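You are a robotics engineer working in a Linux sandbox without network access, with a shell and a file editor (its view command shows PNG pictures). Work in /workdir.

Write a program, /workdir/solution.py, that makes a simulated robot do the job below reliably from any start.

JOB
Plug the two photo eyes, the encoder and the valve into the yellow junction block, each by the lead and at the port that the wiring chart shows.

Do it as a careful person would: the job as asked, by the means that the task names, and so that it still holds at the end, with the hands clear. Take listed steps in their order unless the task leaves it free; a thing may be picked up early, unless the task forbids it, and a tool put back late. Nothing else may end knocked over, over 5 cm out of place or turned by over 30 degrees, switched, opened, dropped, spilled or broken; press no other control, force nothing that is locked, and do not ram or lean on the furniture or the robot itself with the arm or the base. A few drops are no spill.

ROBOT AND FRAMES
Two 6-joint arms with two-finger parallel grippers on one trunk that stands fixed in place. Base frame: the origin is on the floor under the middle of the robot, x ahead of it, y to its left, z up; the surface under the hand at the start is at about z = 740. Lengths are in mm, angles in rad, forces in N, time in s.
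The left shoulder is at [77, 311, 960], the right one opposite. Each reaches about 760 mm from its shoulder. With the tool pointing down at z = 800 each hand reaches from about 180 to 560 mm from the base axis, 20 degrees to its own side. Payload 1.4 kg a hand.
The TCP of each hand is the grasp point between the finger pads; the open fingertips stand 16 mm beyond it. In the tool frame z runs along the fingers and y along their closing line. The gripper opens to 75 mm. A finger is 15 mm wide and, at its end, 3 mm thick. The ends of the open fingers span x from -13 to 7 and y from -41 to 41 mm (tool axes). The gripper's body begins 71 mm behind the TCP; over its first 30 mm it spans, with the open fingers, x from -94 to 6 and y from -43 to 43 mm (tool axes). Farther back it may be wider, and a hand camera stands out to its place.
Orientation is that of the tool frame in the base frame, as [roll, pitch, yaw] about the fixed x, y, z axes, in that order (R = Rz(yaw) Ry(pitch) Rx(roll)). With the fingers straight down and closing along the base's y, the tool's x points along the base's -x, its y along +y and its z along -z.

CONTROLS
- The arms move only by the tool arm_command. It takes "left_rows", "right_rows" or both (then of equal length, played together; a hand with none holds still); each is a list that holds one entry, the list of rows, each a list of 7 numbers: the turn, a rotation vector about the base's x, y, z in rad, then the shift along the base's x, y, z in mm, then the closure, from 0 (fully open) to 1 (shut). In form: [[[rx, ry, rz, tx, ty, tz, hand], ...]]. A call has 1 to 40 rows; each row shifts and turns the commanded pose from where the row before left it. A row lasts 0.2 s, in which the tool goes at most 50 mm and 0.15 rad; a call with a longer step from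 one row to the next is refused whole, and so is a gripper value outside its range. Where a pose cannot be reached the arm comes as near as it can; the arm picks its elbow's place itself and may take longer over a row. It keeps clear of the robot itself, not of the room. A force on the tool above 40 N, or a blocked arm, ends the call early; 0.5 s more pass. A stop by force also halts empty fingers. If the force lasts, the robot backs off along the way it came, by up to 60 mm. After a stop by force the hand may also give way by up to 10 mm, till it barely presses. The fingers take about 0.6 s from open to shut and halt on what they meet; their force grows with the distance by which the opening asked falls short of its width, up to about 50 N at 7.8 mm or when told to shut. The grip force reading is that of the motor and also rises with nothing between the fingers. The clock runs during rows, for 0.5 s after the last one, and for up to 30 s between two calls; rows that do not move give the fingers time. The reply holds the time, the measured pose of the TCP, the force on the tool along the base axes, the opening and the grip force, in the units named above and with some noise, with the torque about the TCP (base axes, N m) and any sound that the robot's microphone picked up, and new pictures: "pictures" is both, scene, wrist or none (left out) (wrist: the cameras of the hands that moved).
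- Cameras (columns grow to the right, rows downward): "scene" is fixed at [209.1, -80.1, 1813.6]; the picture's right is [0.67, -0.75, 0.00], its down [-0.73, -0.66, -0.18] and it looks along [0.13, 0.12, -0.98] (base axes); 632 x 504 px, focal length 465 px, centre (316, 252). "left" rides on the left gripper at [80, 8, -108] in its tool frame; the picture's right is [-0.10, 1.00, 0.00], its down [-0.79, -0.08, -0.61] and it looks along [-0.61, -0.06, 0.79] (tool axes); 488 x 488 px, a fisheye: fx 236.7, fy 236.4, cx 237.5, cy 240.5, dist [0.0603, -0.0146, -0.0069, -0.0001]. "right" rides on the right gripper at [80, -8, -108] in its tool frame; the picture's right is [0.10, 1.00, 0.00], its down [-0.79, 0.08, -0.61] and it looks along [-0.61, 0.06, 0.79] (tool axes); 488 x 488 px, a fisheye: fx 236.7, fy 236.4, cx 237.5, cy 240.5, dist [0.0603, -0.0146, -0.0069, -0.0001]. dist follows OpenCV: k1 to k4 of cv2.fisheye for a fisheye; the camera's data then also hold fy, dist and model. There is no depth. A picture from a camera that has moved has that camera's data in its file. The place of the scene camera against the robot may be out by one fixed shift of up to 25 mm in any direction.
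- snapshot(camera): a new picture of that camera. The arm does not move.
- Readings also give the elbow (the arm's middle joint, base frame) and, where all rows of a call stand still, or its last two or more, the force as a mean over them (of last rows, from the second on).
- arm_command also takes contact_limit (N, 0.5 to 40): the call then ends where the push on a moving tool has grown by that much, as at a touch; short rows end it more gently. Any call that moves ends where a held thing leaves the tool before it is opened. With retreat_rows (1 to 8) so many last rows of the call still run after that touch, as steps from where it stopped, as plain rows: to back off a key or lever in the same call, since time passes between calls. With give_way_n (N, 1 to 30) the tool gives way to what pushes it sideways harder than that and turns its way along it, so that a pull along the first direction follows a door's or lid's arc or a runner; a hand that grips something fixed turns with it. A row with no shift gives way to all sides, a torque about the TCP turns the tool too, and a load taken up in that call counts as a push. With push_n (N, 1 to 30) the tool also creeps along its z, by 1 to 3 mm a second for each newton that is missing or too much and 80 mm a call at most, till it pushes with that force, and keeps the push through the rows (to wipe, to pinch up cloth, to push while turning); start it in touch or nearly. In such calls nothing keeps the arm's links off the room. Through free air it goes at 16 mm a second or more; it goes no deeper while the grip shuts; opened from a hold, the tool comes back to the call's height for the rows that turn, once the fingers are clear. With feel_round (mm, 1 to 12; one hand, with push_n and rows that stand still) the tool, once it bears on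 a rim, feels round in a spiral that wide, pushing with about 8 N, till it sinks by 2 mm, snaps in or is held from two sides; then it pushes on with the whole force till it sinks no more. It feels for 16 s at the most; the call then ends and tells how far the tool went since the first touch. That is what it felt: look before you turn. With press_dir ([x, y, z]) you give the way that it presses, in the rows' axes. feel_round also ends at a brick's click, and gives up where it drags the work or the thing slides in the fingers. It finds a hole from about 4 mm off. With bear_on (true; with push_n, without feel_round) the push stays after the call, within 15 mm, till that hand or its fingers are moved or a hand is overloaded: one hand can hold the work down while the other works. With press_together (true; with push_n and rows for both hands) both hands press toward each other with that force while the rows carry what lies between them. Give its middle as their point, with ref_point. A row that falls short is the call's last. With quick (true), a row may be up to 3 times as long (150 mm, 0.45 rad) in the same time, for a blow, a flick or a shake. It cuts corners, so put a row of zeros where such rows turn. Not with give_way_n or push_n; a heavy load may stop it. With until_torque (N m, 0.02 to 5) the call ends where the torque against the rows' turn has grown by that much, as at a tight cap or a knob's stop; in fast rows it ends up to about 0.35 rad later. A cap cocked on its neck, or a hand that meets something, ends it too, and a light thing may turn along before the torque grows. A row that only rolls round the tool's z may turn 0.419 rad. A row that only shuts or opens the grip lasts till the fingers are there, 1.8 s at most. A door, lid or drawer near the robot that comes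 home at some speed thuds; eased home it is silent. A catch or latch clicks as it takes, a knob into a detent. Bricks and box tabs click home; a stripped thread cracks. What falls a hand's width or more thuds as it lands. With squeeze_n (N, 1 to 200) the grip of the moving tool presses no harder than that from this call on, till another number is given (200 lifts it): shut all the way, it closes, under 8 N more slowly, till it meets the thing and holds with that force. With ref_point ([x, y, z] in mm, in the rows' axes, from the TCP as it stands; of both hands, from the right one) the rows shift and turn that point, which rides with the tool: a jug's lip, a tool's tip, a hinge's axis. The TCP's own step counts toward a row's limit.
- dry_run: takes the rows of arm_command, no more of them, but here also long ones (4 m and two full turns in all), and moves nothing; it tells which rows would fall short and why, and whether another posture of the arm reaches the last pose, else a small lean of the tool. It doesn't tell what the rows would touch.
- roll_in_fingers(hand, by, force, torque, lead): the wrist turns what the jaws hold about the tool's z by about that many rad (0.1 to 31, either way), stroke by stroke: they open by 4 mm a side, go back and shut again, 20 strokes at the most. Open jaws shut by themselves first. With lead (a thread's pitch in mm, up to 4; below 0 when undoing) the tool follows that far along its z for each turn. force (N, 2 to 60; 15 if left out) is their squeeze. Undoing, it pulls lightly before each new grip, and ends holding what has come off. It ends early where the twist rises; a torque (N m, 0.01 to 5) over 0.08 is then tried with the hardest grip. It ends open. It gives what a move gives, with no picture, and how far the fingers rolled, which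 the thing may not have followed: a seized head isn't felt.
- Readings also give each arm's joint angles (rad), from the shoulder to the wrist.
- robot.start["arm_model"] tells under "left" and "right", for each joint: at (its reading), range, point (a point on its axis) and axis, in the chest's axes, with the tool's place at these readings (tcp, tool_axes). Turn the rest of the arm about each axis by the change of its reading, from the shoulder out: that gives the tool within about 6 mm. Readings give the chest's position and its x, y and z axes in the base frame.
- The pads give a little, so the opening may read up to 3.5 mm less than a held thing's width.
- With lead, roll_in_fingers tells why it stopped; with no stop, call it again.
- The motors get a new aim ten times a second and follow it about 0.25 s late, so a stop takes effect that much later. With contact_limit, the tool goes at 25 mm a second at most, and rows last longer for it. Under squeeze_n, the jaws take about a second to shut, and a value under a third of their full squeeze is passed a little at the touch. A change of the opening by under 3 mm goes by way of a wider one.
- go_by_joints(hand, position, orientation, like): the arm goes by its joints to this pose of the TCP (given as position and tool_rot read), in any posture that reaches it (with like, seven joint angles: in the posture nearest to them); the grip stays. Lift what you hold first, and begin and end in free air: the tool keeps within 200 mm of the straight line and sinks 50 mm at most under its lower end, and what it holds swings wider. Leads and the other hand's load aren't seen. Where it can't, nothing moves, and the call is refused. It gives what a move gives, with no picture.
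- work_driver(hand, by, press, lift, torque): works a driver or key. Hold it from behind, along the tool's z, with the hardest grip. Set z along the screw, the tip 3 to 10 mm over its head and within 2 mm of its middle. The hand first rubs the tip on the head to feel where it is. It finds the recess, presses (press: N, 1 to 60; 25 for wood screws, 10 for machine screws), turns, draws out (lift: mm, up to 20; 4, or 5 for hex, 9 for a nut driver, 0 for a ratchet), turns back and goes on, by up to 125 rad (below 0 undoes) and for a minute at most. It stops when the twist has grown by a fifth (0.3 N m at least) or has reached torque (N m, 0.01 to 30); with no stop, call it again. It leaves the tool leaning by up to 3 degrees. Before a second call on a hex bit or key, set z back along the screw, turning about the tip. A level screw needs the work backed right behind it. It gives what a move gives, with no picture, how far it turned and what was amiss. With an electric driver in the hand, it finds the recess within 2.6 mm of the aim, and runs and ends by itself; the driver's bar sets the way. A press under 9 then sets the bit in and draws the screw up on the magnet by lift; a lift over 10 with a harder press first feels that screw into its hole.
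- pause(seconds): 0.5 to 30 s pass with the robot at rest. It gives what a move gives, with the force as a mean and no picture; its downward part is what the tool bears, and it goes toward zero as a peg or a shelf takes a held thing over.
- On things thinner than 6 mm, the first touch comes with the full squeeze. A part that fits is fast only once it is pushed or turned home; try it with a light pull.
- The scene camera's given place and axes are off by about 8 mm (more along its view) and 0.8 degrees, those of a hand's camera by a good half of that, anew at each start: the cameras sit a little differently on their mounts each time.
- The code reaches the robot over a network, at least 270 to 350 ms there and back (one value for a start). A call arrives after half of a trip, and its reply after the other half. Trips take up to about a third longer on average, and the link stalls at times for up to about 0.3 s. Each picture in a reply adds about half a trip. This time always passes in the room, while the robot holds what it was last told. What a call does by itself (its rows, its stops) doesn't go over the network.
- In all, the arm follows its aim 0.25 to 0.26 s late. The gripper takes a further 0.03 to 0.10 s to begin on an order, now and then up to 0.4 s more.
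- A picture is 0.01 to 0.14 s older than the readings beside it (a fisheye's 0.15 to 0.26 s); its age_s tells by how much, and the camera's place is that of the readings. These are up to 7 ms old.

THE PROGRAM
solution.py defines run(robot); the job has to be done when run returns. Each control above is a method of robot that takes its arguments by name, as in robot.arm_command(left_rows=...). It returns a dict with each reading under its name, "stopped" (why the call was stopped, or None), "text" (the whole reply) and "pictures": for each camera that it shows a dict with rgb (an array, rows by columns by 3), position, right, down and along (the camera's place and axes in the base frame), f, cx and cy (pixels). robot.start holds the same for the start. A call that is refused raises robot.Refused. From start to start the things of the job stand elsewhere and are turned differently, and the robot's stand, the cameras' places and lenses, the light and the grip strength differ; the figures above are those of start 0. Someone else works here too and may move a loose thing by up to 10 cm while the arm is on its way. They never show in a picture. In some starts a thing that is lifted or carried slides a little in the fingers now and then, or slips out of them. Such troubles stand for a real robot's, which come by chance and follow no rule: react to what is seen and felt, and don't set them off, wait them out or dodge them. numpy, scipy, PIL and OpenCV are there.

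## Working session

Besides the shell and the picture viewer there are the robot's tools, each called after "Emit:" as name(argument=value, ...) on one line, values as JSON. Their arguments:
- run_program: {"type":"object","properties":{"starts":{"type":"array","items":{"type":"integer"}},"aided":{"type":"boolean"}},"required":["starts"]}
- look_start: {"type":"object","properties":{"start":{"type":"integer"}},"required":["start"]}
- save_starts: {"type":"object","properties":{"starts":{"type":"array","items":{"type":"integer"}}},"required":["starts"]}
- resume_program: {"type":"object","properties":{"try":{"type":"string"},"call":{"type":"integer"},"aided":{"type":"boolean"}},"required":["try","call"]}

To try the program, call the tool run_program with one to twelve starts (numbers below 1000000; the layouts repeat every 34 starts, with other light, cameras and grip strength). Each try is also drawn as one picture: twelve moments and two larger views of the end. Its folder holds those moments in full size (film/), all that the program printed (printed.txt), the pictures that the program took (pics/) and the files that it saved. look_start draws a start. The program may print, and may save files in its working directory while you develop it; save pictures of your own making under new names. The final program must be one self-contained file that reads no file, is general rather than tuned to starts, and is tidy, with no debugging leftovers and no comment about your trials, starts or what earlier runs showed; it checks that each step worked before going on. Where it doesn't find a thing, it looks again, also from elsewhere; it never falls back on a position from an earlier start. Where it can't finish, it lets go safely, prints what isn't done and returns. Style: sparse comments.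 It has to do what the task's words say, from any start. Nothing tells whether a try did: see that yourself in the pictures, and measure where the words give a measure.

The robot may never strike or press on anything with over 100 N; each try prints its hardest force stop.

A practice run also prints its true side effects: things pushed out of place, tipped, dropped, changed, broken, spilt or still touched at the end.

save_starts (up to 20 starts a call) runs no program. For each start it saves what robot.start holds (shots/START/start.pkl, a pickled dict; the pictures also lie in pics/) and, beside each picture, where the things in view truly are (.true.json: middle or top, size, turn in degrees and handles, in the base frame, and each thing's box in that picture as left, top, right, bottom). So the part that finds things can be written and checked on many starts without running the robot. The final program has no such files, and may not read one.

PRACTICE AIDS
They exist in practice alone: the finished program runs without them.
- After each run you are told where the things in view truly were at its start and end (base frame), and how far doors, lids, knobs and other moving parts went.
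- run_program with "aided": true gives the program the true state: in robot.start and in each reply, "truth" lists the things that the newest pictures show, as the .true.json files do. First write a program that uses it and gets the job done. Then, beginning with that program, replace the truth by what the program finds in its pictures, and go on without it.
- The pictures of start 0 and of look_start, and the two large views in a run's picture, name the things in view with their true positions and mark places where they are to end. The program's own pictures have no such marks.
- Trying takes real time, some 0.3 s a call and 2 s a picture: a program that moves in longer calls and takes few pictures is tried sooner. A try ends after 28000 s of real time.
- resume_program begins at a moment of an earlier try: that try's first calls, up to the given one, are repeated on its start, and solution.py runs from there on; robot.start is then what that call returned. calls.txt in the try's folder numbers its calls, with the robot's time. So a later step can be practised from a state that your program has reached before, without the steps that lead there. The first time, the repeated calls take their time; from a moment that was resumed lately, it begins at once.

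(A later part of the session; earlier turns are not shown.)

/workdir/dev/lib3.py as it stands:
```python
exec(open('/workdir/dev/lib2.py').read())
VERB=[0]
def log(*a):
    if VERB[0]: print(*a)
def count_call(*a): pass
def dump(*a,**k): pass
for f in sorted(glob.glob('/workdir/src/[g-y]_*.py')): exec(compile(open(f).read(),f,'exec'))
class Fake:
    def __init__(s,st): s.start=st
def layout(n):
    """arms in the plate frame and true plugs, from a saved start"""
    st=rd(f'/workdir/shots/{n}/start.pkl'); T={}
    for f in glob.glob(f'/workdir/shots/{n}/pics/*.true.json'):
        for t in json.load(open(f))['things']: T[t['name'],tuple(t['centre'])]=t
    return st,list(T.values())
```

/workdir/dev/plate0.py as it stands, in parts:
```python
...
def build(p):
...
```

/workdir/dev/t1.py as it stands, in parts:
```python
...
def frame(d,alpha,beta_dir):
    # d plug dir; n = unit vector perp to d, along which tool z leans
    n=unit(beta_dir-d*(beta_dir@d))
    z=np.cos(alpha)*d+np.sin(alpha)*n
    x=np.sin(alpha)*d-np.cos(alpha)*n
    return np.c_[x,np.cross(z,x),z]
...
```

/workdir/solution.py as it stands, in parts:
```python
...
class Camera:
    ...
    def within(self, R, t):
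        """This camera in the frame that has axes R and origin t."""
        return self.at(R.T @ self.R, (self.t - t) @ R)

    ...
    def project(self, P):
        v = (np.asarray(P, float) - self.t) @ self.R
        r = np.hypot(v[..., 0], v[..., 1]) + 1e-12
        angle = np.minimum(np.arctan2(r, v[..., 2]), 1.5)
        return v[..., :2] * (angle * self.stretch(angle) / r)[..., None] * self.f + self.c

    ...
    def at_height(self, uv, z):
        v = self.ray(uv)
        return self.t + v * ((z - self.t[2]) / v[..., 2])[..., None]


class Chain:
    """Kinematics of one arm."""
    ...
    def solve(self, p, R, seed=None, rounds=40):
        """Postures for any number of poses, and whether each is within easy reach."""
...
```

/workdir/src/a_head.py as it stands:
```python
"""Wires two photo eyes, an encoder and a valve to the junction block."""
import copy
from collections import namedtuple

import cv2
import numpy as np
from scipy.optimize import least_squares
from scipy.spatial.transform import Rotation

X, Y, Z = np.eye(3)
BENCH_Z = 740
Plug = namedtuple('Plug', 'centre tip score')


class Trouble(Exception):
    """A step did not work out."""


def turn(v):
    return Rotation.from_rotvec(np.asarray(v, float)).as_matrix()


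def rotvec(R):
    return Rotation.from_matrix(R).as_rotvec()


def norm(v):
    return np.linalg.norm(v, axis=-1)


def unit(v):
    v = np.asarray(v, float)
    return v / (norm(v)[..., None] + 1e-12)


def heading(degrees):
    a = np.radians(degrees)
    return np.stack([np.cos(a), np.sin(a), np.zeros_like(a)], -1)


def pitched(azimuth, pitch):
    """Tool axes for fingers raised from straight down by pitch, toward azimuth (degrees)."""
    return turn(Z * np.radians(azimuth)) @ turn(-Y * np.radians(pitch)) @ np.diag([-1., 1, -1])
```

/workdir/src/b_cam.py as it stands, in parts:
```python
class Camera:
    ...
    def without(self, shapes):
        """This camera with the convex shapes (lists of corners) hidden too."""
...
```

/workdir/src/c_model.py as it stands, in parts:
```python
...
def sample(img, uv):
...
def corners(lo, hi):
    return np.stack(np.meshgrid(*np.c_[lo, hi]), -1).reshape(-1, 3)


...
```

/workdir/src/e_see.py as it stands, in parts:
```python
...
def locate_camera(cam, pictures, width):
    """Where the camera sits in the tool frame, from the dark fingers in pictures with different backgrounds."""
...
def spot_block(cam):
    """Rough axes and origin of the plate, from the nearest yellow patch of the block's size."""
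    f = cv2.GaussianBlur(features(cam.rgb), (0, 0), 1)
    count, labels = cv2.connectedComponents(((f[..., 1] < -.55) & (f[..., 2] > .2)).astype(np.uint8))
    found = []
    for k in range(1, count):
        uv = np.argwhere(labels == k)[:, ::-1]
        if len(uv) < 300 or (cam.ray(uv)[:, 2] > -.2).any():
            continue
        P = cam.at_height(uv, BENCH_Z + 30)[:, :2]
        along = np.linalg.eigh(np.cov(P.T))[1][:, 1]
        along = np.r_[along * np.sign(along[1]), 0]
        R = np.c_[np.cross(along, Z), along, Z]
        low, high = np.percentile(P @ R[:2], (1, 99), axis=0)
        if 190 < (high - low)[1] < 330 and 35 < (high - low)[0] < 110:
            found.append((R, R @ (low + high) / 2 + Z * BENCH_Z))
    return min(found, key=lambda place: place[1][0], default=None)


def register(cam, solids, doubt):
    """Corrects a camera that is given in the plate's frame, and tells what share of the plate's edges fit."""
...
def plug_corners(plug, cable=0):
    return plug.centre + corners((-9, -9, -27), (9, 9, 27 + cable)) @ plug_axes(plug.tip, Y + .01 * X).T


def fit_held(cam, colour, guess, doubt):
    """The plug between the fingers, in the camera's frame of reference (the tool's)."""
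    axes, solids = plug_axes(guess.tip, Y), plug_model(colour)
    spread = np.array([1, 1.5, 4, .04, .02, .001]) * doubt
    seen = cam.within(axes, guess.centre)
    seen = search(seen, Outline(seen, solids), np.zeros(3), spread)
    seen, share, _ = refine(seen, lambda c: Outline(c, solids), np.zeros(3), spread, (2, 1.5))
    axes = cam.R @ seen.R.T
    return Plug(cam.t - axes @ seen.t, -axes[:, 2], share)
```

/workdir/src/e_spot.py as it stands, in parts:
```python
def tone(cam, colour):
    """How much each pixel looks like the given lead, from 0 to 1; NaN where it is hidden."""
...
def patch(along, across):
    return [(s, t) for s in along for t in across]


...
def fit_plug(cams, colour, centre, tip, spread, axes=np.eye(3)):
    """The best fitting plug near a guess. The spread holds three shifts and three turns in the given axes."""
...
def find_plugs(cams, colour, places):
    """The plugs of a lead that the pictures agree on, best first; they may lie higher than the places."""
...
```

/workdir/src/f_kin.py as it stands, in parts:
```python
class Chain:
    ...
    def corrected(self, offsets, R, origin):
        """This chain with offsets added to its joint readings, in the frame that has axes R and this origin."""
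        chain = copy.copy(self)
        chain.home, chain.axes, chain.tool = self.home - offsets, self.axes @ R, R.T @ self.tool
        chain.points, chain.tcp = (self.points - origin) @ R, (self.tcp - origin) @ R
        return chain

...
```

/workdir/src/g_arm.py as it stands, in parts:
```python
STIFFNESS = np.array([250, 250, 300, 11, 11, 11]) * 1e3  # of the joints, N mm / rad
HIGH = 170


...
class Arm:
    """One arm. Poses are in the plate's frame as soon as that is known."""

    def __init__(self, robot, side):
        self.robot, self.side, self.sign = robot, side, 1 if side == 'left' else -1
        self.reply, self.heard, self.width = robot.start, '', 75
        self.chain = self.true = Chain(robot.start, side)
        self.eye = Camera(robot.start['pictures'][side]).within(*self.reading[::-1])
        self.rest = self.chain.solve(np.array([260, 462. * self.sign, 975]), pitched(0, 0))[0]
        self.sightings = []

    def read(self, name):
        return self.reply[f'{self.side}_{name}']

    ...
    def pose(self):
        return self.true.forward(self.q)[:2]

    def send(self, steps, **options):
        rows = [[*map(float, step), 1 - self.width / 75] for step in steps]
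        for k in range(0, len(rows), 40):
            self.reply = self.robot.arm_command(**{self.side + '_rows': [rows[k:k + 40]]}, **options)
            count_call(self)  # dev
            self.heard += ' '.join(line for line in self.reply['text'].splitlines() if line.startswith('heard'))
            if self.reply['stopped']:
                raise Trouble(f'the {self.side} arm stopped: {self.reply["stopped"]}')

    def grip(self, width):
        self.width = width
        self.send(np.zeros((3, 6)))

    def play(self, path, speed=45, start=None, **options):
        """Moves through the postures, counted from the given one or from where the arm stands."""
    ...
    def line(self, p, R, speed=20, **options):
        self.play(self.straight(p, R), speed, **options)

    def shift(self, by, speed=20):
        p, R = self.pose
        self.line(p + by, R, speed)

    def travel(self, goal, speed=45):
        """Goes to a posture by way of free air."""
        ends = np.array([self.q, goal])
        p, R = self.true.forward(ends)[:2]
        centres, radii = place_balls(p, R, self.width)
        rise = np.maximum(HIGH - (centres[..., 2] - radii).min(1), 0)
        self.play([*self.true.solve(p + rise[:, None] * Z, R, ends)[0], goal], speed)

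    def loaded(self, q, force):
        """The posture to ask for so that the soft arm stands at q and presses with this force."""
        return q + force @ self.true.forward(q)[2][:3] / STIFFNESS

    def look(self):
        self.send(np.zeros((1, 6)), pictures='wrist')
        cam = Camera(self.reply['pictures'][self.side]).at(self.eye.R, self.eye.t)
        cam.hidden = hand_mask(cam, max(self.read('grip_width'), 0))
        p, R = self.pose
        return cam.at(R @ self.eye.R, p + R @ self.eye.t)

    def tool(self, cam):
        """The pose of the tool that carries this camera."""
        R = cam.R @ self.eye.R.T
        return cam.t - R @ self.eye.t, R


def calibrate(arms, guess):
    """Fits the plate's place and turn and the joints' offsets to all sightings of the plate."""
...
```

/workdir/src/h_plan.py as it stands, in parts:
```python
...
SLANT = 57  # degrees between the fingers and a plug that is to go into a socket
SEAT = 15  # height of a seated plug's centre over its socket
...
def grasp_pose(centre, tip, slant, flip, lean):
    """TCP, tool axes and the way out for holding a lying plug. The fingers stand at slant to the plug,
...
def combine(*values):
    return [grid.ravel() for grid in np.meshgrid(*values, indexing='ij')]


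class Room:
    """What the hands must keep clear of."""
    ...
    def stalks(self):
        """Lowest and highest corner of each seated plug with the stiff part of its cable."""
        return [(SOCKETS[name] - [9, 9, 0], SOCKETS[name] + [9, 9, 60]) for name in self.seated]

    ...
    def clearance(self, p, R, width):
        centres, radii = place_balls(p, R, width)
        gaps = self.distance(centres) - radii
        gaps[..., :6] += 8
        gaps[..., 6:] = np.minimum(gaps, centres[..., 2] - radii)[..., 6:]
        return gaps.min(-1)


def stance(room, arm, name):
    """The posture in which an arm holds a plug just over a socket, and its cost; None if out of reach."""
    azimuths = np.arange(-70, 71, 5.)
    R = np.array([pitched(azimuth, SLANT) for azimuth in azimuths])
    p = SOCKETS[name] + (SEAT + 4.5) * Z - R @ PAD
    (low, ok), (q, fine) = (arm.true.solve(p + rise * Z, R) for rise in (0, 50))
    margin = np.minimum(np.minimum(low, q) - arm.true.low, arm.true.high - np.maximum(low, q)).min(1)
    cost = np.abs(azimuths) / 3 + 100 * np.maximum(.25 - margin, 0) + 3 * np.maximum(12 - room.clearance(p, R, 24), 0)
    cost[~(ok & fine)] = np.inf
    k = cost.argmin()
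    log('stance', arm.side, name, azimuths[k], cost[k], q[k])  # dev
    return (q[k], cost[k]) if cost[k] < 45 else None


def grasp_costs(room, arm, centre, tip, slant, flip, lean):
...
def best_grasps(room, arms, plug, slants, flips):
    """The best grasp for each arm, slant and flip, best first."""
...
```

```bash
cd /workdir; python3 - <<'E'
p='src/h_plan.py'; s=open(p).read()
s=s.replace('''        gaps[..., :6] += 8
        gaps[..., 6:] = np.minimum(gaps, centres[..., 2] - radii)[..., 6:]
''','''        gaps[..., 6:] = np.minimum(gaps, centres[..., 2] - radii)[..., 6:]
        gaps[..., :14] += 9
''')
s=s.replace("    log('stance', arm.side, name, azimuths[k], cost[k], q[k])  # dev\n","")
s+='''def least_costs(room, arm, centres, tips, slant, flip, leans):
    """The best lean and its cost for each of several lying plugs."""
    k, lean = combine(np.arange(len(centres)), leans)
    cost = grasp_costs(room, arm, centres[k], tips[k], np.full(len(k), slant), flip, lean).reshape(len(centres), -1)
    return np.array(leans)[cost.argmin(1)], cost.min(1)


def clutter(cams, colours, centres, tips):
    spots = np.array(patch(range(-40, 31, 10), range(-18, 19, 4)))
    P = centres[:, None] + spots[:, :1] * tips[:, None] + spots[:, 1:] * np.cross(Z, tips)[:, None]
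    P[..., 2] = 3
    values = np.array([np.max([sample(tone(cam, colour), cam.project(P)) for colour in colours], 0) for cam in cams])
    return (np.nan_to_num(np.fmin.reduce(values), nan=.1) > .3).mean(1)


def resting_places(room, arms, plug, cams, colours, anchor):
    """Free places on the bench where one of the arms could take the plug for its socket: centres, tips, costs."""
    bearing = np.degrees(np.arctan2(plug.tip[1], plug.tip[0]))
    x, y, swing = combine([92, 110, 135, 170, 210], plug.centre[1] + np.arange(-160, 161, 40), np.arange(-45, 46, 15.))
    centres, tips = np.c_[x, y, np.full(len(x), 7.)], heading(bearing + swing)
    cost = np.min([least_costs(room, arm, centres, tips, SLANT, 1, (-20, -10, 0, 10, 20))[1] for arm in arms], 0)
    cost += np.abs(swing) / 5 + norm(centres - plug.centre) / 40 + 150 * clutter(cams, colours, centres, tips)
    if anchor is not None:
        cost += np.maximum(norm(centres - anchor) - 350, 0)
    best = np.argsort(cost)[:min(60, np.isfinite(cost).sum())]
    return centres[best], tips[best], cost[best]


'''
open(p,'w').write(s)
p='src/e_see.py'; s=open(p).read()
s=s.replace('''    """Rough axes and origin of the plate, from the nearest yellow patch of the block's size."""''','''    """Rough x, y, z and turn of the plate, from the nearest yellow patch of the block's size."""''')
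s=s.replace("cam.at_height(uv, BENCH_Z + 30)","cam.at_height(uv, 30)")
s=s.replace('''            found.append((R, R @ (low + high) / 2 + Z * BENCH_Z))
    return min(found, key=lambda place: place[1][0], default=None)''','''            found.append(np.r_[R @ (low + high) / 2, np.arctan2(-along[0], along[1])])
    return min(found, key=lambda place: place[0], default=None)''')
s=s.replace("P = cam.at_height(uv, 30)[:, :2]","P = cam.at_height(uv, 30) * [1, 1, 0]").replace("along = np.linalg.eigh(np.cov(P.T))[1][:, 1]\n        along = np.r_[along * np.sign(along[1]), 0]","along = np.linalg.eigh(np.cov(P.T))[1][:, 2]\n        along *= np.sign(along[1])").replace("P @ R[:2]","P @ R")
s=s.replace("np.array([1, 1.5, 4, .04, .02, .001]) * doubt","np.array([.3, 1.5, 4, .04, .005, .001])").replace("def fit_held(cam, colour, guess, doubt):","def fit_held(cam, colour, guess):")
open(p,'w').write(s)
p='src/g_arm.py'; s=open(p).read()
s=s.replace("    def __init__(self, robot, side):","    def __init__(self, robot, side, origin):")
s=s.replace("        self.chain = self.true = Chain(robot.start, side)\n","        self.chain = Chain(robot.start, side)\n        self.true = self.chain.corrected(0, np.eye(3), origin)\n")
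s=s.replace('''            if self.reply['stopped']:
''','''            if self.reply['stopped'] and 'contact_limit' not in options:
''')
s=s.replace('''    """One arm. Poses are in the plate's frame as soon as that is known."""''','''    """One arm. Its poses are in the plate's frame, as far as that is known.""" '''.rstrip())
open(p,'w').write(s)
E
cat > src/j_job.py <<'E'
WIRING = [('green', 'far eye', 'A'), ('purple', 'encoder', 'F'), ('orange', 'near eye', 'C'), ('black', 'valve', 'D')]
COLOURS = ('green', 'orange', 'purple', 'black')
PUSHES = ((7, 11), (9, 15), (10, 18), (11, 22))  # mm past the socket's rim, N


def places(x, y, step):
    """Where the centre of a lying plug could be within these ranges."""
    x, y = combine(np.arange(*x, step), np.arange(*y, step))
    return np.c_[x, y, 7 + 10 * ((np.abs(x) < 64) & (np.abs(y) < 359))]


class Job:
    def __init__(self, robot):
        self.robot, self.room = robot, Room()
        self.fit = np.r_[430, 0, BENCH_Z, np.zeros(13)]
        self.arms = [Arm(robot, side, self.fit[:3]) for side in ('left', 'right')]

    def park(self, arm):
        if np.abs(arm.q - arm.rest).max() > .15:
            arm.travel(arm.rest)

    def move(self, arm, q, speed=45):
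        self.park(self.arms[arm is self.arms[0]])
        arm.travel(q, speed)

    def aim(self, arm, eye, azimuth=0, pitch=10):
        """Brings an arm's camera to a place, pitched further up where need be."""
        R = np.array([pitched(azimuth, pitch + more) for more in range(0, 40, 5)])
        q, ok = arm.true.solve(np.array(eye) - R @ arm.eye.t, R)
        self.move(arm, q[ok.argmax()])

    def locate(self, arm, cam, doubt, keep=True):
        """The camera as the plate in its picture places it, or None. Improves the arms' calibration."""
        placed, share = register(cam, self.room.solids, doubt)
        log('  reg', share, placed.t - cam.t, np.degrees(rotvec(placed.R @ cam.R.T)))  # dev
        dump('reg', arm, placed, share=share, seated=dict(self.room.seated))  # dev
        if share < .4:
            return None
        if keep:
            arm.sightings.append((arm.q, *arm.tool(placed)))
            self.fit = calibrate(self.arms, self.fit)
        return placed

    def find_plate(self):
        for arm in self.arms:
            pictures = [arm.eye.rgb]
            for x, y in ((330, 200), (380, 60), (260, 330), (260, 100)):
                self.aim(arm, (np.array([x, y * arm.sign, 1080]) - self.fit[:3]) @ turn(Z * self.fit[3]))
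                pictures.append(arm.look().rgb)
                mount, contrast = locate_camera(arm.eye, pictures, arm.read('grip_width'))
                log('mount', mount, contrast)  # dev
                if contrast < .35:
                    continue
                arm.eye = arm.eye.at(arm.eye.R, mount)
                place = spot_block(arm.look())
                if place is not None:
                    cam = arm.look().within(turn(Z * place[3]), place[:3])
                    if not self.arms[0].sightings:
                        self.fit[:4] += np.r_[turn(Z * self.fit[3]) @ place[:3], place[3]]
                        self.fit = calibrate(self.arms, self.fit)
                    if self.locate(arm, cam, 1.3):
                        break
            else:
                raise Trouble(f'the {arm.side} hand does not find the junction block')
            arm.width = 10
            for eye, azimuth in (((0, 250, 280), -70), ((0, 60, 280), 70)):
                self.aim(arm, np.array(eye) * [1, arm.sign, 1], azimuth * arm.sign, 0)
                self.locate(arm, arm.look(), 1.3)
            log('fit', self.fit[:3], np.degrees(self.fit[3:]))  # dev

    def masked(self, cam, colour):
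        shapes = [corners(*stalk) for stalk in self.room.stalks()]
        return cam.without(shapes + FITTINGS if colour == 'black' else shapes)

    def search(self, colour, side, only):
        """A loose plug of this lead, by choice the one that points to the given side, and the views that show it."""
        cams = []
        near, far = self.arms[::side]
        for k, (arm, y) in enumerate(((near, 150), (far, 150), (near, 340), (far, 340), (near, 0))):
            arm.width = 10
            self.aim(arm, (min(-70, 370 - self.fit[0]), y * arm.sign, 330))
            cam = self.locate(arm, arm.look(), .6, len(arm.sightings) < 5) or arm.look()
            cams.append(self.masked(cam, colour))
            plugs = find_plugs(cams, colour, places((-150, 400), (-600, 600), 3))
            log('search', colour, arm.side, *[(p.centre, p.tip, round(p.score, 2)) for p in plugs], truths(self, arm, colour))  # dev
            dump('search', arm, cams[-1], colour=colour, plugs=plugs, seated=dict(self.room.seated))  # dev
            plugs = [plug for plug in plugs if all(norm(plug.centre - miss) > 20 for miss in self.misses)]
            plugs = [plug for plug in plugs if plug.tip[1] * side > -.2 or only] or plugs * (k > 1)
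            if plugs and plugs[0].score > (.48, .42, .36)[min(k, 2)]:
                return plugs[0], cams
        self.misses = []
        raise Trouble(f'no loose {colour} plug is to be seen')

    def plan(self, plug, cams, colour, arms, anchor, relays):
        """A grasp of the plug, and where to lay it down again if that grasp will not do for the socket."""
        direct = best_grasps(self.room, arms, plug, [SLANT], [1])[:1]
        limit = direct[0].cost if direct else np.inf
        if limit < 24 + 15 * relays:
            return direct[0], None
        centres, tips, costs = resting_places(self.room, arms, plug, cams, set(COLOURS) - {colour}, anchor)
        options = [(limit - 15, direct[0], None)] if direct else []
        for grasp in best_grasps(self.room, self.arms, plug, [SLANT, 70, 85, 100, 115], [1, -1])[:6 * bool(len(costs))]:
            leans, release = least_costs(self.room, grasp.arm, centres, tips, grasp.slant, grasp.flip, np.arange(-30, 31, 10))
            k = (costs + release / 2).argmin()
            options.append((costs[k] + release[k] / 2 + grasp.cost / 2, grasp, (centres[k], tips[k], leans[k])))
        cost, grasp, rest = min(options, key=lambda option: option[0], default=(np.inf, None, None))
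        if not np.isfinite(cost):
            self.misses.append(plug.centre)
            raise Trouble(f'the {colour} plug is out of reach')
        return grasp, rest

    def hover(self, grasp, colour, plug):
        """Looks at a plug from close by and returns where it lies."""
        arm = grasp.arm
        p, R, out = grasp_pose(plug.centre, plug.tip, *grasp[1:4])
        arm.width = 30
        self.move(arm, arm.true.solve(p + 90 * out, R, arm.true.solve(p, R)[0])[0])
        self.locate(arm, arm.look(), .5)
        cam = self.masked(arm.look(), colour)
        plugs = find_plugs([cam], colour, places(*(plug.centre[:2, None] + [-120, 120]), 2))
        log('hover', *[(p.centre, p.tip, round(p.score, 2)) for p in plugs])  # dev
        dump('hover', arm, cam, colour=colour, plugs=plugs)  # dev
        if not plugs:
            self.misses.append(plug.centre)
            raise Trouble(f'the {colour} plug is not where it seemed')
        return min(plugs, key=lambda seen: norm(seen.centre - plug.centre) / 200 - seen.score)

    def pick(self, grasp, colour, plug):
        """Takes a lying plug and returns how it sits in the tool frame."""
        arm = grasp.arm
        for height in (40, 14, 10):
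            p, R, out = grasp_pose(plug.centre, plug.tip, *grasp[1:4])
            arm.line(p + height * out, R)
            cam = self.masked(arm.look(), colour)
            plug = fit_plug([cam], colour, plug.centre, plug.tip, (3, 3, 0, 0, 0, .08))
            log(' near', plug.centre, plug.tip, plug.score, (arm.pose[0] - grasp_pose(plug.centre, plug.tip, *grasp[1:4])[0]) @ R)  # dev
            dump('near', arm, cam, colour=colour, plugs=[plug])  # dev
            if plug.score < .33:
                raise Trouble(f'lost sight of the {colour} plug')
        p, R, out = grasp_pose(plug.centre, plug.tip, *grasp[1:4])
        arm.grip(21)
        arm.line(p - 6 * out, R, 2.5, contact_limit=6)
        log(' down', (arm.pose[0] - p) @ R, (arm.pose[0] - p) @ out, arm.reply['stopped'], arm.read('force'))  # dev
        q = arm.q
        pressed = arm.loaded(q, -3 * Z)
        arm.play([pressed], start=q)
        arm.grip(0)
        at, axes = arm.pose
        log(' shut', (at - p) @ R, (at - p) @ out, np.degrees(rotvec(axes @ R.T)) @ R, arm.read('grip_width'))  # dev
        dump('shut', arm, arm.look())  # dev
        arm.play([q], start=pressed)
        if not 10 < arm.read('grip_width') < 14.5:
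            raise Trouble(f'the fingers missed the {colour} plug')
        held = Plug((plug.centre - p) @ R * [1, 0, 1], unit(plug.tip @ axes * [1, 0, 1]), 1)
        arm.line(at + 45 * Z, axes, 10)
        return self.in_hand(arm, arm.look(), colour, held)

    def in_hand(self, arm, cam, colour, held):
        p, R = arm.tool(cam)
        cam = cam.within(R, p)
        seen = fit_held(cam, colour, held)
        log('  held', seen.centre, seen.tip, seen.score, arm.read('grip_width'))  # dev
        dump('held', arm, cam, colour=colour, plugs=[seen], prior=held)  # dev
        if arm.read('grip_width') < 9.5 or seen.score < .25:
            raise Trouble(f'the {colour} plug has slipped')
        return seen

    def lay_down(self, grasp, held, centre, tip, lean):
        arm = grasp.arm
        p, R, out = grasp_pose(centre, tip, grasp.slant, grasp.flip, lean)
        p[2] = max(p[2], (centre - R @ held.centre)[2])
        q = arm.true.solve(p + 40 * Z, R, arm.true.solve(p, R)[0])[0]
        arm.travel(q, 30, 70)
        arm.line(p + 10 * Z, R)
        arm.line(p - 2 * Z, R, 3)
        arm.grip(26)
        arm.line(p + 45 * out, R)

    def sight(self, arm, colour, held, doubt):
        """The tool's true pose and the plug in its fingers, seen over the plate."""
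        cam = arm.look()
        held = self.in_hand(arm, cam, colour, held)
        p, R = arm.pose
        cam = cam.without([p + plug_corners(held, 30) @ R.T])
        placed = self.locate(arm, cam, doubt, doubt > .3) or self.locate(arm, cam, 1, False)
        if placed is None:
            raise Trouble('the plate is not recognised from close by')
        return (*arm.tool(placed), held)

    def align(self, arm, colour, held, target, gaps):
        """Brings the pin's end upright over the target. Returns its height over it."""
        for k in range(len(gaps) + 4):
            p, R, seen = self.sight(arm, colour, held, .5 if k == 0 and len(gaps) > 2 else .25)
            pin = seen.centre + 25 * seen.tip
            error = p + R @ pin - target
            log(' align', error, R @ seen.tip, truths(self, arm, colour, target))  # dev
            if k >= len(gaps) and norm(error[:2]) < .7 + .3 * (k - len(gaps)) and 0 < error[2] < 6:
                return error[2]
            axes = turn(np.cross(R @ seen.tip, -Z) * (k < len(gaps) - 1)) @ R
            at, now = arm.pose
            goal = target + gaps[min(k, len(gaps) - 1)] * Z - axes @ pin
            arm.line(at + now @ R.T @ (goal - p), now @ R.T @ axes, 8)
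        raise Trouble('the plug does not come to stand over its socket')

    def push(self, arm, colour, held, socket, gap):
        """Pushes the plug down from that height. True if it is then fast in the socket."""
        def press(depth, force):
            nonlocal asked
            q = arm.loaded(arm.true.solve(p - (gap + depth) * Z, R, start)[0], -force * Z)
            arm.play([q], 6, asked)
            asked = q

        def height():
            at, axes, seen = self.sight(arm, colour, held, .25)
            log(' push', at + axes @ seen.centre - socket, axes @ seen.tip, arm.pose[0] - p, arm.read('force'), arm.heard, truths(self, arm, colour, socket))  # dev
            return (at + axes @ seen.centre - socket)[2]

        start = asked = arm.q
        p, R = arm.pose
        arm.heard = ''
        try:
            for step in ((1, 0), (3, 3), (5, 7)):
                press(*step)
            if height() > 21.5:
                return False
            for step in PUSHES:
                press(*step)
                if 'snap' in arm.heard:
                    break
            height()  # dev
            press(6, -3)
            return height() < SEAT + 1.7
        finally:
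            arm.play([arm.q], 10, asked)

    def insert(self, arm, colour, held, name):
        socket = SOCKETS[name]
        self.move(arm, stance(self.room, arm, name)[0], 30)
        ahead = unit(arm.pose[1][:, 2] * [1, 1, 0])
        for k, probe in enumerate((0, 3, -3, 6, -6)):
            gap = self.align(arm, colour, held, socket + probe * ahead, (5, 3) if k else (16, 8, 3))
            if self.push(arm, colour, held, socket, gap):
                arm.grip(24)
                self.room.seated[name] = colour
                arm.shift(-45 * arm.pose[1][:, 2], 10)
                return
            arm.shift(8 * Z, 4)
        raise Trouble(f'the {colour} plug does not go into {name}')

    def recover(self, arm):
        """Lets go of what the hand holds, low over the bench, and raises the hand."""
        if arm.width == 0 and arm.read('grip_width') > 9.5 and arm.pose[0][2] > 35:
            arm.shift(40 * Z)
            R = pitched(0, 25)
            arm.travel(arm.true.solve(np.array([170, arm.pose[0][1], 40]), R)[0], 30)
        if arm.width == 0:
            arm.grip(26)
        if arm.pose[0][2] < 120:
            arm.shift(50 * unit(Z - arm.pose[1][:, 2]))

    def connect(self, colour, name, other):
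        """Brings one plug of a lead into the named socket; its other plug is for the other socket."""
        arms = [arm for arm in self.arms if stance(self.room, arm, name)]
        anchor = SOCKETS[other] if other in self.room.seated else None
        side = 1 if SOCKETS[name][1] > SOCKETS[other][1] else -1
        self.misses, relays = [], 0
        for _ in range(8):
            try:
                plug, cams = self.search(colour, side, anchor is not None)
                for _ in range(3):
                    grasp, rest = self.plan(plug, cams, colour, arms, anchor, relays)
                    log('plan', grasp.arm.side, np.array(grasp[1:]), rest)  # dev
                    plug, before = self.hover(grasp, colour, plug), plug
                    if norm(plug.centre - before.centre) < 20 and plug.tip @ before.tip > .96:
                        break
                held = self.pick(grasp, colour, plug)
                if rest is None:
                    self.insert(grasp.arm, colour, held, name)
                    say(colour, name, 'in')  # dev
                    return
                self.lay_down(grasp, held, *rest)
                relays += 1
            except Trouble as trouble:
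                say(colour, name, trouble)  # dev
                for arm in self.arms:
                    self.recover(arm)


def run(robot):
    job = Job(robot)
    job.find_plate()
    for colour, *names in WIRING:
        for name, other in (names, names[::-1])[::-1 if colour in ('orange', 'black') else 1]:
            job.connect(colour, name, other)
    for arm in job.arms:
        job.park(arm)
E
python3 - <<'E'
p='/workdir/src/g_arm.py'; s=open(p).read()
s=s.replace("def travel(self, goal, speed=45):","def travel(self, goal, speed=45, height=170):").replace("np.maximum(HIGH - ","np.maximum(height - ").replace("HIGH = 170\n","")
open(p,'w').write(s)
p='/workdir/src/h_plan.py'; s=open(p).read()
s=s.replace("(low, ok), (q, fine) = (arm.true.solve(p + rise * Z, R) for rise in (0, 50))","(low, ok), (q, fine) = (arm.true.solve(p + rise * Z, R) for rise in (0, 50))")
open(p,'w').write(s)
E
cat > dev/devlog.py <<'E'
import pickle, time
np.set_printoptions(precision=2, suppress=True, linewidth=250, legacy='1.25')
DEV = dict(call=0, t=0, pic={}, dumps=[], t0=time.time())
def count_call(arm):
    DEV['call'] += 1; DEV['t'] = arm.reply['time_s']
    first = arm.reply['text'].split('\n')[0]
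    if not first.startswith('time_s'): log('  text:', arm.reply['text'].split('time_s')[0][:300].replace('\n', ' | '))
    extra = [l for l in arm.reply['text'].split('chest axes')[-1].split('\n')[1:] if l and not l.startswith(('truth', 'picture'))]
    if extra: log('  tail:', ' | '.join(extra)[:300])
    if arm.reply.get('pictures'): DEV['pic'][arm.side] = DEV['call']
def log(*a):
    with open('log.txt', 'a') as f: print('%d %.0f' % (DEV['call'], DEV['t']), *['%.2f' % x if isinstance(x, (float, np.floating)) else x for x in a], file=f)
def say(*a):
    log('###', *a); print(DEV['call'], *a)
def dump(tag, arm, cam, **more):
    more = {k: [tuple(p) for p in v] if k == 'plugs' else tuple(v) if k == 'prior' else v for k, v in more.items()}
    with open('dumps.pkl', 'ab') as f:
        pickle.dump(dict(tag=tag, side=arm.side, call=DEV['pic'].get(arm.side), R=cam.R, t=cam.t, f=cam.f, c=cam.c, k=cam.k, hidden=np.packbits(cam.hidden), q=arm.q, pose=arm.pose,
                         eye=(arm.eye.R, arm.eye.t), width=arm.read('grip_width'), truth=arm.reply.get('truth'), **more), f)
def truths(job, arm, colour, near=None):
    T = [(np.array(t['centre']), t['tilt']) for t in arm.reply.get('truth') or [] if t['name'] == colour + ' plug']
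    T = [((c - job.fit[:3]) @ turn(Z * job.fit[3]), c, tilt) for c, tilt in T]
    if near is not None: return 'T ' + ' '.join('%s %d' % (c, tilt) for p, c, tilt in T if norm(p - near) < 90)
    return 'T ' + ' '.join('%s %d' % (p.round(), tilt) for p, c, tilt in T)


E
cat > build.sh <<'E'
#!/bin/bash
# build.sh [dev|final] [extra file]
cd /workdir
if [ "$1" = final ]; then cat src/*.py | grep -v '# dev$' > solution.py; else cat src/a_head.py dev/devlog.py $(ls src/*.py | grep -v a_head) $2 > solution.py; fi
python3 -m py_compile solution.py && wc -l solution.py
E
chmod +x build.sh
cat > /tmp/x.py <<'E'
WIRING = WIRING[:1]
E
./build.sh dev /tmp/x.py; sed -i 's/Arm(rb,.left.),Arm(rb,.right.)/Arm(rb,"left",o),Arm(rb,"right",o)/' dev/t16.py; python3 -c "import numpy; print(numpy.__version__)"; python3 -m pyflakes solution.py 2>&1 | head
```

```text
1179 solution.py
2.3.5
python3.13: No module named pyflakes
```

```bash
cd /workdir; python3 - <<'E'
p='/workdir/src/g_arm.py'; s=open(p).read()
s=s.replace('''        self.send(np.zeros((1, 6)), pictures='wrist')
        cam =''','''        self.send(np.zeros((1, 6)), pictures='wrist')
        return self.camera()

    def camera(self):
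        cam =''')
open(p,'w').write(s)
p='/workdir/src/j_job.py'; s=open(p).read()
s=s.replace("place = spot_block(arm.look())","place = spot_block(arm.camera())").replace("cam = arm.look().within(turn","cam = arm.camera().within(turn")
s=s.replace("len(arm.sightings) < 5) or arm.look()","len(arm.sightings) < 5) or arm.camera()").replace('''        self.locate(arm, arm.look(), .5)
        cam = self.masked(arm.look(), colour)''','''        self.locate(arm, arm.look(), .5)
        cam = self.masked(arm.camera(), colour)''')
open(p,'w').write(s)
E
./build.sh dev /tmp/x.py
```

```text
1182 solution.py
```

Emit:
run_program(starts=[0], aided=true)

```text
start 0: the program ran to its end; ended at 988 s after 457 calls; force stops 0; side effects: none; picture: runs/014_start0/film.png
truly, at the start (base frame, mm): orange lead middle [632.0, -25.0, 744.0]; orange plug middle [644.0, 232.0, 747.0], turned 173.0 degrees; orange plug middle [628.0, -282.0, 747.0], turned -1.0 degrees; green lead middle [550.0, -54.0, 743.0]; green plug middle [556.0, 206.0, 747.0], turned -1.0 degrees; green plug middle [543.0, -313.0, 747.0], turned 178.0 degrees; purple lead middle [678.0, 94.0, 743.0]; purple plug middle [695.0, 353.0, 747.0], turned 176.0 degrees; purple plug middle [662.0, -165.0, 747.0], turned -3.0 degrees; black lead middle [620.0, 56.0, 744.0]; black plug middle [630.0, 314.0, 746.0], turned -5.0 degrees; black plug middle [611.0, -203.0, 747.0], turned -180.0 degrees
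truly, at the end (base frame, mm): orange lead middle [632.0, -25.0, 744.0]; orange plug middle [648.0, 232.0, 747.0], turned 170.0 degrees; orange plug middle [628.0, -284.0, 747.0], turned -2.0 degrees; green lead middle [423.0, 334.0, 807.0]; green plug middle [581.0, 406.0, 747.0], turned 112.0 degrees; green plug middle [450.0, 200.0, 808.0], turned -163.0 degrees; purple lead middle [682.0, 93.0, 743.0]; purple plug middle [695.0, 353.0, 747.0], turned 175.0 degrees; purple plug middle [663.0, -167.0, 747.0], turned -1.0 degrees; black lead middle [621.0, 54.0, 744.0]; black plug middle [632.0, 312.0, 747.0], turned -5.0 degrees; black plug middle [614.0, -205.0, 747.0], turned 176.0 degrees
108 green far eye the green plug does not go into far eye
262 green far eye in
304 green A the fingers missed the green plug
```

```bash
cd /workdir; head -95 runs/014_start0/log.txt | cut -c1-220
```

```text
2 3 mount [  75.48    4.52 -103.13] 0.80
2 3   reg 0.77 [-23.1    7.19  -1.25] [-0.2  -3.89 -0.21]
4 9   reg 0.72 [ 0.47  2.38 -1.86] [-0.4   0.08  0.41]
6 17   reg 0.76 [ 0.56 -1.22 -1.82] [ 0.59  0.48 -0.13]
6 17 fit [453.64   1.71 740.3 ] [-0.04 -0.   -0.02 -1.04 -2.32  0.68 -0.45 -0.   -0.    0.   -0.   -0.    0.  ]
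9 27 mount [  86.2    -6.94 -112.88] 0.83
9 27   reg 0.75 [16.49 18.71  6.95] [-2.08  3.16 -0.95]
11 33   reg 0.66 [ 3.61 -0.61  0.57] [-0.39  0.65 -0.05]
13 41   reg 0.77 [ 0.16 -1.09 -0.56] [-0.04  0.12  0.17]
13 41 fit [438.26 -13.61 739.79] [-3.04  2.35 -0.19 -0.65 -2.47  0.59 -1.06 -1.82  0.14  0.04  3.51  1.06  0.08]
16 51   reg 0.77 [-1.6  -0.86 -0.98] [-0.15 -0.44 -0.27]
16 51 search green left (array([117.22, 207.1 ,   7.31]), array([0.01, 1.  , 0.  ]), 0.79) (array([ 102.88, -318.45,    6.92]), array([-0.16, -0.99,  0.  ]), 0.54) T [106. 227.   7.] 90 [ 120. -292.    7.] 90
16 51 plan left [ 57.     1.   -15.    18.42] None
18 59   reg 0.64 [-1.47  2.63 -2.66] [-0.54 -0.11 -0.15]
18 59 hover (array([116.89, 206.12,   7.61]), array([0.03, 1.  , 0.  ]), 0.88)
20 63  near [118.41 207.37   7.61] [0.01 1.   0.  ] 0.92 [ 20.07  -1.34 -34.77]
22 66  near [119.66 206.43   7.61] [0.03 1.   0.  ] 0.96 [  8.64   1.08 -11.35]
24 68  near [119.07 205.2    7.61] [ 0.03  1.   -0.  ] 0.95 [ 6.55 -0.36 -7.32]
26 72   tail: stopped in row 5 (left hand): the force on the tool changed by as much as was asked; the commanded pose now lies on the row's line, as far along as the tool got
26 72  down [ 5.21 -0.54 -2.45] 4.94 stopped in row 5 (left hand): the force on the tool changed by as much as was asked; the commanded pose now lies on the row's line, as far along as the tool got [-3.1, 2.3, 1.7]
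28 75  shut [ 3.79 -2.65 -1.77] 3.58 [0.54 0.62 0.8 ] 11.80
32 80   held [-0.79  0.11 11.7 ] [ 0.83 -0.01  0.55] 0.64 11.80
34 89   held [-1.08  0.02 11.72] [ 0.83 -0.    0.55] 0.59 11.80
34 89   reg 0.67 [-4.    1.31 -0.78] [-0.02 -0.61 -0.36]
34 89  align [-2.5   1.06 42.46] [ 0.02 -0.   -1.  ] T [449. 201. 860.] 1
36 94   held [-1.05  0.06 11.72] [ 0.83 -0.    0.55] 0.60 11.80
36 94   reg 0.63 [-1.28  0.72  0.32] [ 0.   -0.41 -0.32]
36 94  align [-1.5   1.32 16.09] [-0.  0. -1.] T [450. 201. 833.] 0
38 97   held [-1.06  0.04 11.66] [ 0.83 -0.    0.55] 0.60 11.80
38 97   reg 0.62 [-0.99  1.55  0.24] [-0.01 -0.37 -0.18]
38 97  align [0.12 0.67 8.07] [-0.  0. -1.] T [452. 200. 825.] 0
40 101   held [-1.01  0.02 11.72] [ 0.83 -0.    0.55] 0.60 11.80
40 101   reg 0.61 [-0.73  1.75  0.35] [-0.02 -0.39 -0.04]
40 101  align [0.52 0.21 3.11] [-0. -0. -1.] T [452. 200. 820.] 0
44 107   held [-1.06  0.   11.66] [ 0.83 -0.    0.55] 0.59 11.80
44 107   reg 0.25 [ 0.3  -0.45  1.41] [ 0.76 -0.16 -0.18]
44 107   reg 0.60 [-0.03  0.53  1.36] [-0.14 -1.07 -0.29]
44 107  push [ 0.93 -0.42 23.53] [ 0.01  0.01 -1.  ] [-0.32  1.03 -7.35] [-8.8, 1.4, 18.8]  T [453. 199. 816.] 1
47 114   held [-0.97 -0.02 11.69] [ 0.83 -0.    0.55] 0.65 11.80
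47 114   reg 0.60 [-0.97  0.86  0.14] [ 0.04 -0.4  -0.29]
47 114  align [-2.    0.71  3.97] [ 0.    0.01 -1.  ] T [453. 200. 821.] 1
49 117   held [-0.99 -0.05 11.73] [ 0.83 -0.    0.55] 0.64 11.80
49 117   reg 0.61 [-1.18  0.85 -0.1 ] [ 0.01 -0.45 -0.38]
49 117  align [-0.34 -1.1   4.98] [ 0. -0. -1.] T [454. 199. 822.] 0
51 121   held [-1.01  0.03 11.71] [ 0.83 -0.    0.55] 0.60 11.80
51 121   reg 0.60 [-1.14  0.53  0.27] [-0.05 -0.45 -0.3 ]
51 121  align [-0.56  0.25  3.49] [ 0.  0. -1.] T [454. 200. 821.] 0
55 128   held [-1.4   0.04 11.49] [ 0.83 -0.    0.55] 0.61 11.80
55 128   reg 0.21 [ 0.53 -0.21 -0.64] [ 0.04 -0.28 -0.19]
55 128   reg 0.58 [0.21 0.44 1.4 ] [-0.21 -1.11 -0.37]
55 128  push [ 4.27  0.16 24.22] [ 0.02  0.   -1.  ] [ 0.5   0.18 -7.49] [-12.4, 1.2, 20.6]  T [456. 200. 816.] 2
58 135   held [-1.43  0.06 11.47] [ 0.83 -0.    0.55] 0.61 11.80
58 135   reg 0.58 [-0.71  1.74  0.02] [-0.04 -0.38 -0.11]
58 135  align [6.57 1.03 2.85] [ 0.  0. -1.] T [455. 201. 820.] 2
60 138   held [-1.37 -0.02 11.49] [ 0.83 -0.01  0.55] 0.66 11.80
60 138   reg 0.62 [-0.64  2.08  0.02] [ 0.   -0.41 -0.05]
60 138  align [1.72 0.41 6.15] [ 0. -0. -1.] T [450. 200. 823.] 3
62 142   held [-1.32  0.   11.49] [ 0.83 -0.    0.55] 0.61 11.80
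62 142   reg 0.62 [-0.51  2.1   0.16] [ 0.01 -0.41 -0.17]
62 142  align [-1.97  1.18  2.92] [-0. -0. -1.] T [447. 201. 820.] 3
64 145   held [-1.37  0.04 11.51] [ 0.83 -0.    0.55] 0.61 11.80
64 145   reg 0.61 [-0.63  2.04  0.13] [-0.01 -0.39 -0.13]
64 145  align [ 0.23 -0.09  3.87] [-0. -0. -1.] T [449. 200. 821.] 3
68 152   held [-1.39 -0.02 11.48] [ 0.83 -0.01  0.55] 0.64 11.80
68 152   reg 0.54 [0.95 1.31 0.88] [-0.1  -0.89  0.09]
68 152  push [-0.74  0.07 20.87] [ 0.01 -0.01 -1.  ] [  0.42   0.28 -10.02] [0.5, -0.6, 5.2]  T [451. 200. 813.] 2
70 157   tail: heard: snap
71 158   held [-1.33  0.01 11.44] [ 0.83 -0.01  0.55] 0.55 11.80
71 158   reg 0.12 [-0.55  0.63  0.34] [-0.24 -0.03  0.03]
71 158   reg 0.57 [ 4.95 -0.4   2.51] [-0.5  -2.02  0.14]
71 158  push [-0.7   0.03 15.22] [ 0. -0. -1.] [ -3.39   1.73 -19.74] [-1.3, 0.7, 16.7] heard: snap T [451. 200. 807.] 2
73 167   held [-1.36 -0.04 11.5 ] [ 0.83 -0.01  0.55] 0.57 11.80
73 167   reg 0.58 [-0.88  3.07 -0.9 ] [ 0.12 -0.3  -0.14]
73 167  push [-0.6   0.09 17.82] [ 0.01 -0.01 -1.  ] [ 2.38 -0.91 -9.86] [2.9, 0.7, -6.9] heard: snap T [451. 200. 810.] 2
75 170   tail: heard: pop
76 171   held [-1.35  0.07 11.53] [ 0.83 -0.    0.55] 0.57 11.80
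76 171   reg 0.60 [-0.6   2.38 -0.33] [ 0.06 -0.42 -0.14]
76 171  align [-6.45  0.15 -0.82] [ 0. -0. -1.] T [451. 200. 816.] 2
78 175   held [-1.35  0.03 11.48] [ 0.83 -0.    0.55] 0.64 11.80
78 175   reg 0.62 [-1.25  1.3  -0.34] [-0.06 -0.41 -0.31]
78 175  align [ 0.15 -3.15  7.09] [ 0.   -0.01 -1.  ] T [458. 197. 824.] 2
80 178   held [-1.39  0.03 11.51] [ 0.83 -0.    0.55] 0.62 11.80
80 178   reg 0.63 [-1.1   0.77  0.04] [-0.04 -0.49 -0.36]
80 178  align [-0.34 -0.88  3.92] [ 0.   -0.01 -1.  ] T [457. 199. 821.] 2
82 182   held [-1.41  0.01 11.52] [ 0.83 -0.01  0.55] 0.66 11.80
82 182   reg 0.61 [-1.18  0.79  0.09] [-0.09 -0.41 -0.37]
82 182  align [-0.12 -0.4   2.31] [ 0.   -0.01 -1.  ] T [457. 200. 819.] 2
86 188   held [-1.41 -0.06 11.49] [ 0.83 -0.01  0.55] 0.57 11.80
86 188   reg 0.56 [0.93 0.57 0.76] [-0.24 -0.83 -0.06]
86 188  push [ 9.56 -0.42 20.83] [ 0.01 -0.02 -1.  ] [ 1.64 -0.52 -8.23] [5.3, -0.1, 2.6]  T [461. 199. 813.] 2
91 197   held [-1.37 -0.07 11.5 ] [ 0.83 -0.01  0.55] 0.56 11.80
91 197   reg 0.11 [-2.74 -0.3   0.54] [ 0.17 -0.13 -0.05]
91 197   reg 0.55 [ 8.38 -1.86  5.23] [-1.05 -3.    0.23]
91 197  push [11.3  -0.6  16.08] [ 0.02 -0.03 -1.  ] [ -3.94   1.   -22.27] [6.2, -0.8, 15.2]  T [462. 199. 808.] 2
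93 207   held [-1.4   0.03 11.51] [ 0.83 -0.01  0.55] 0.61 11.80
```

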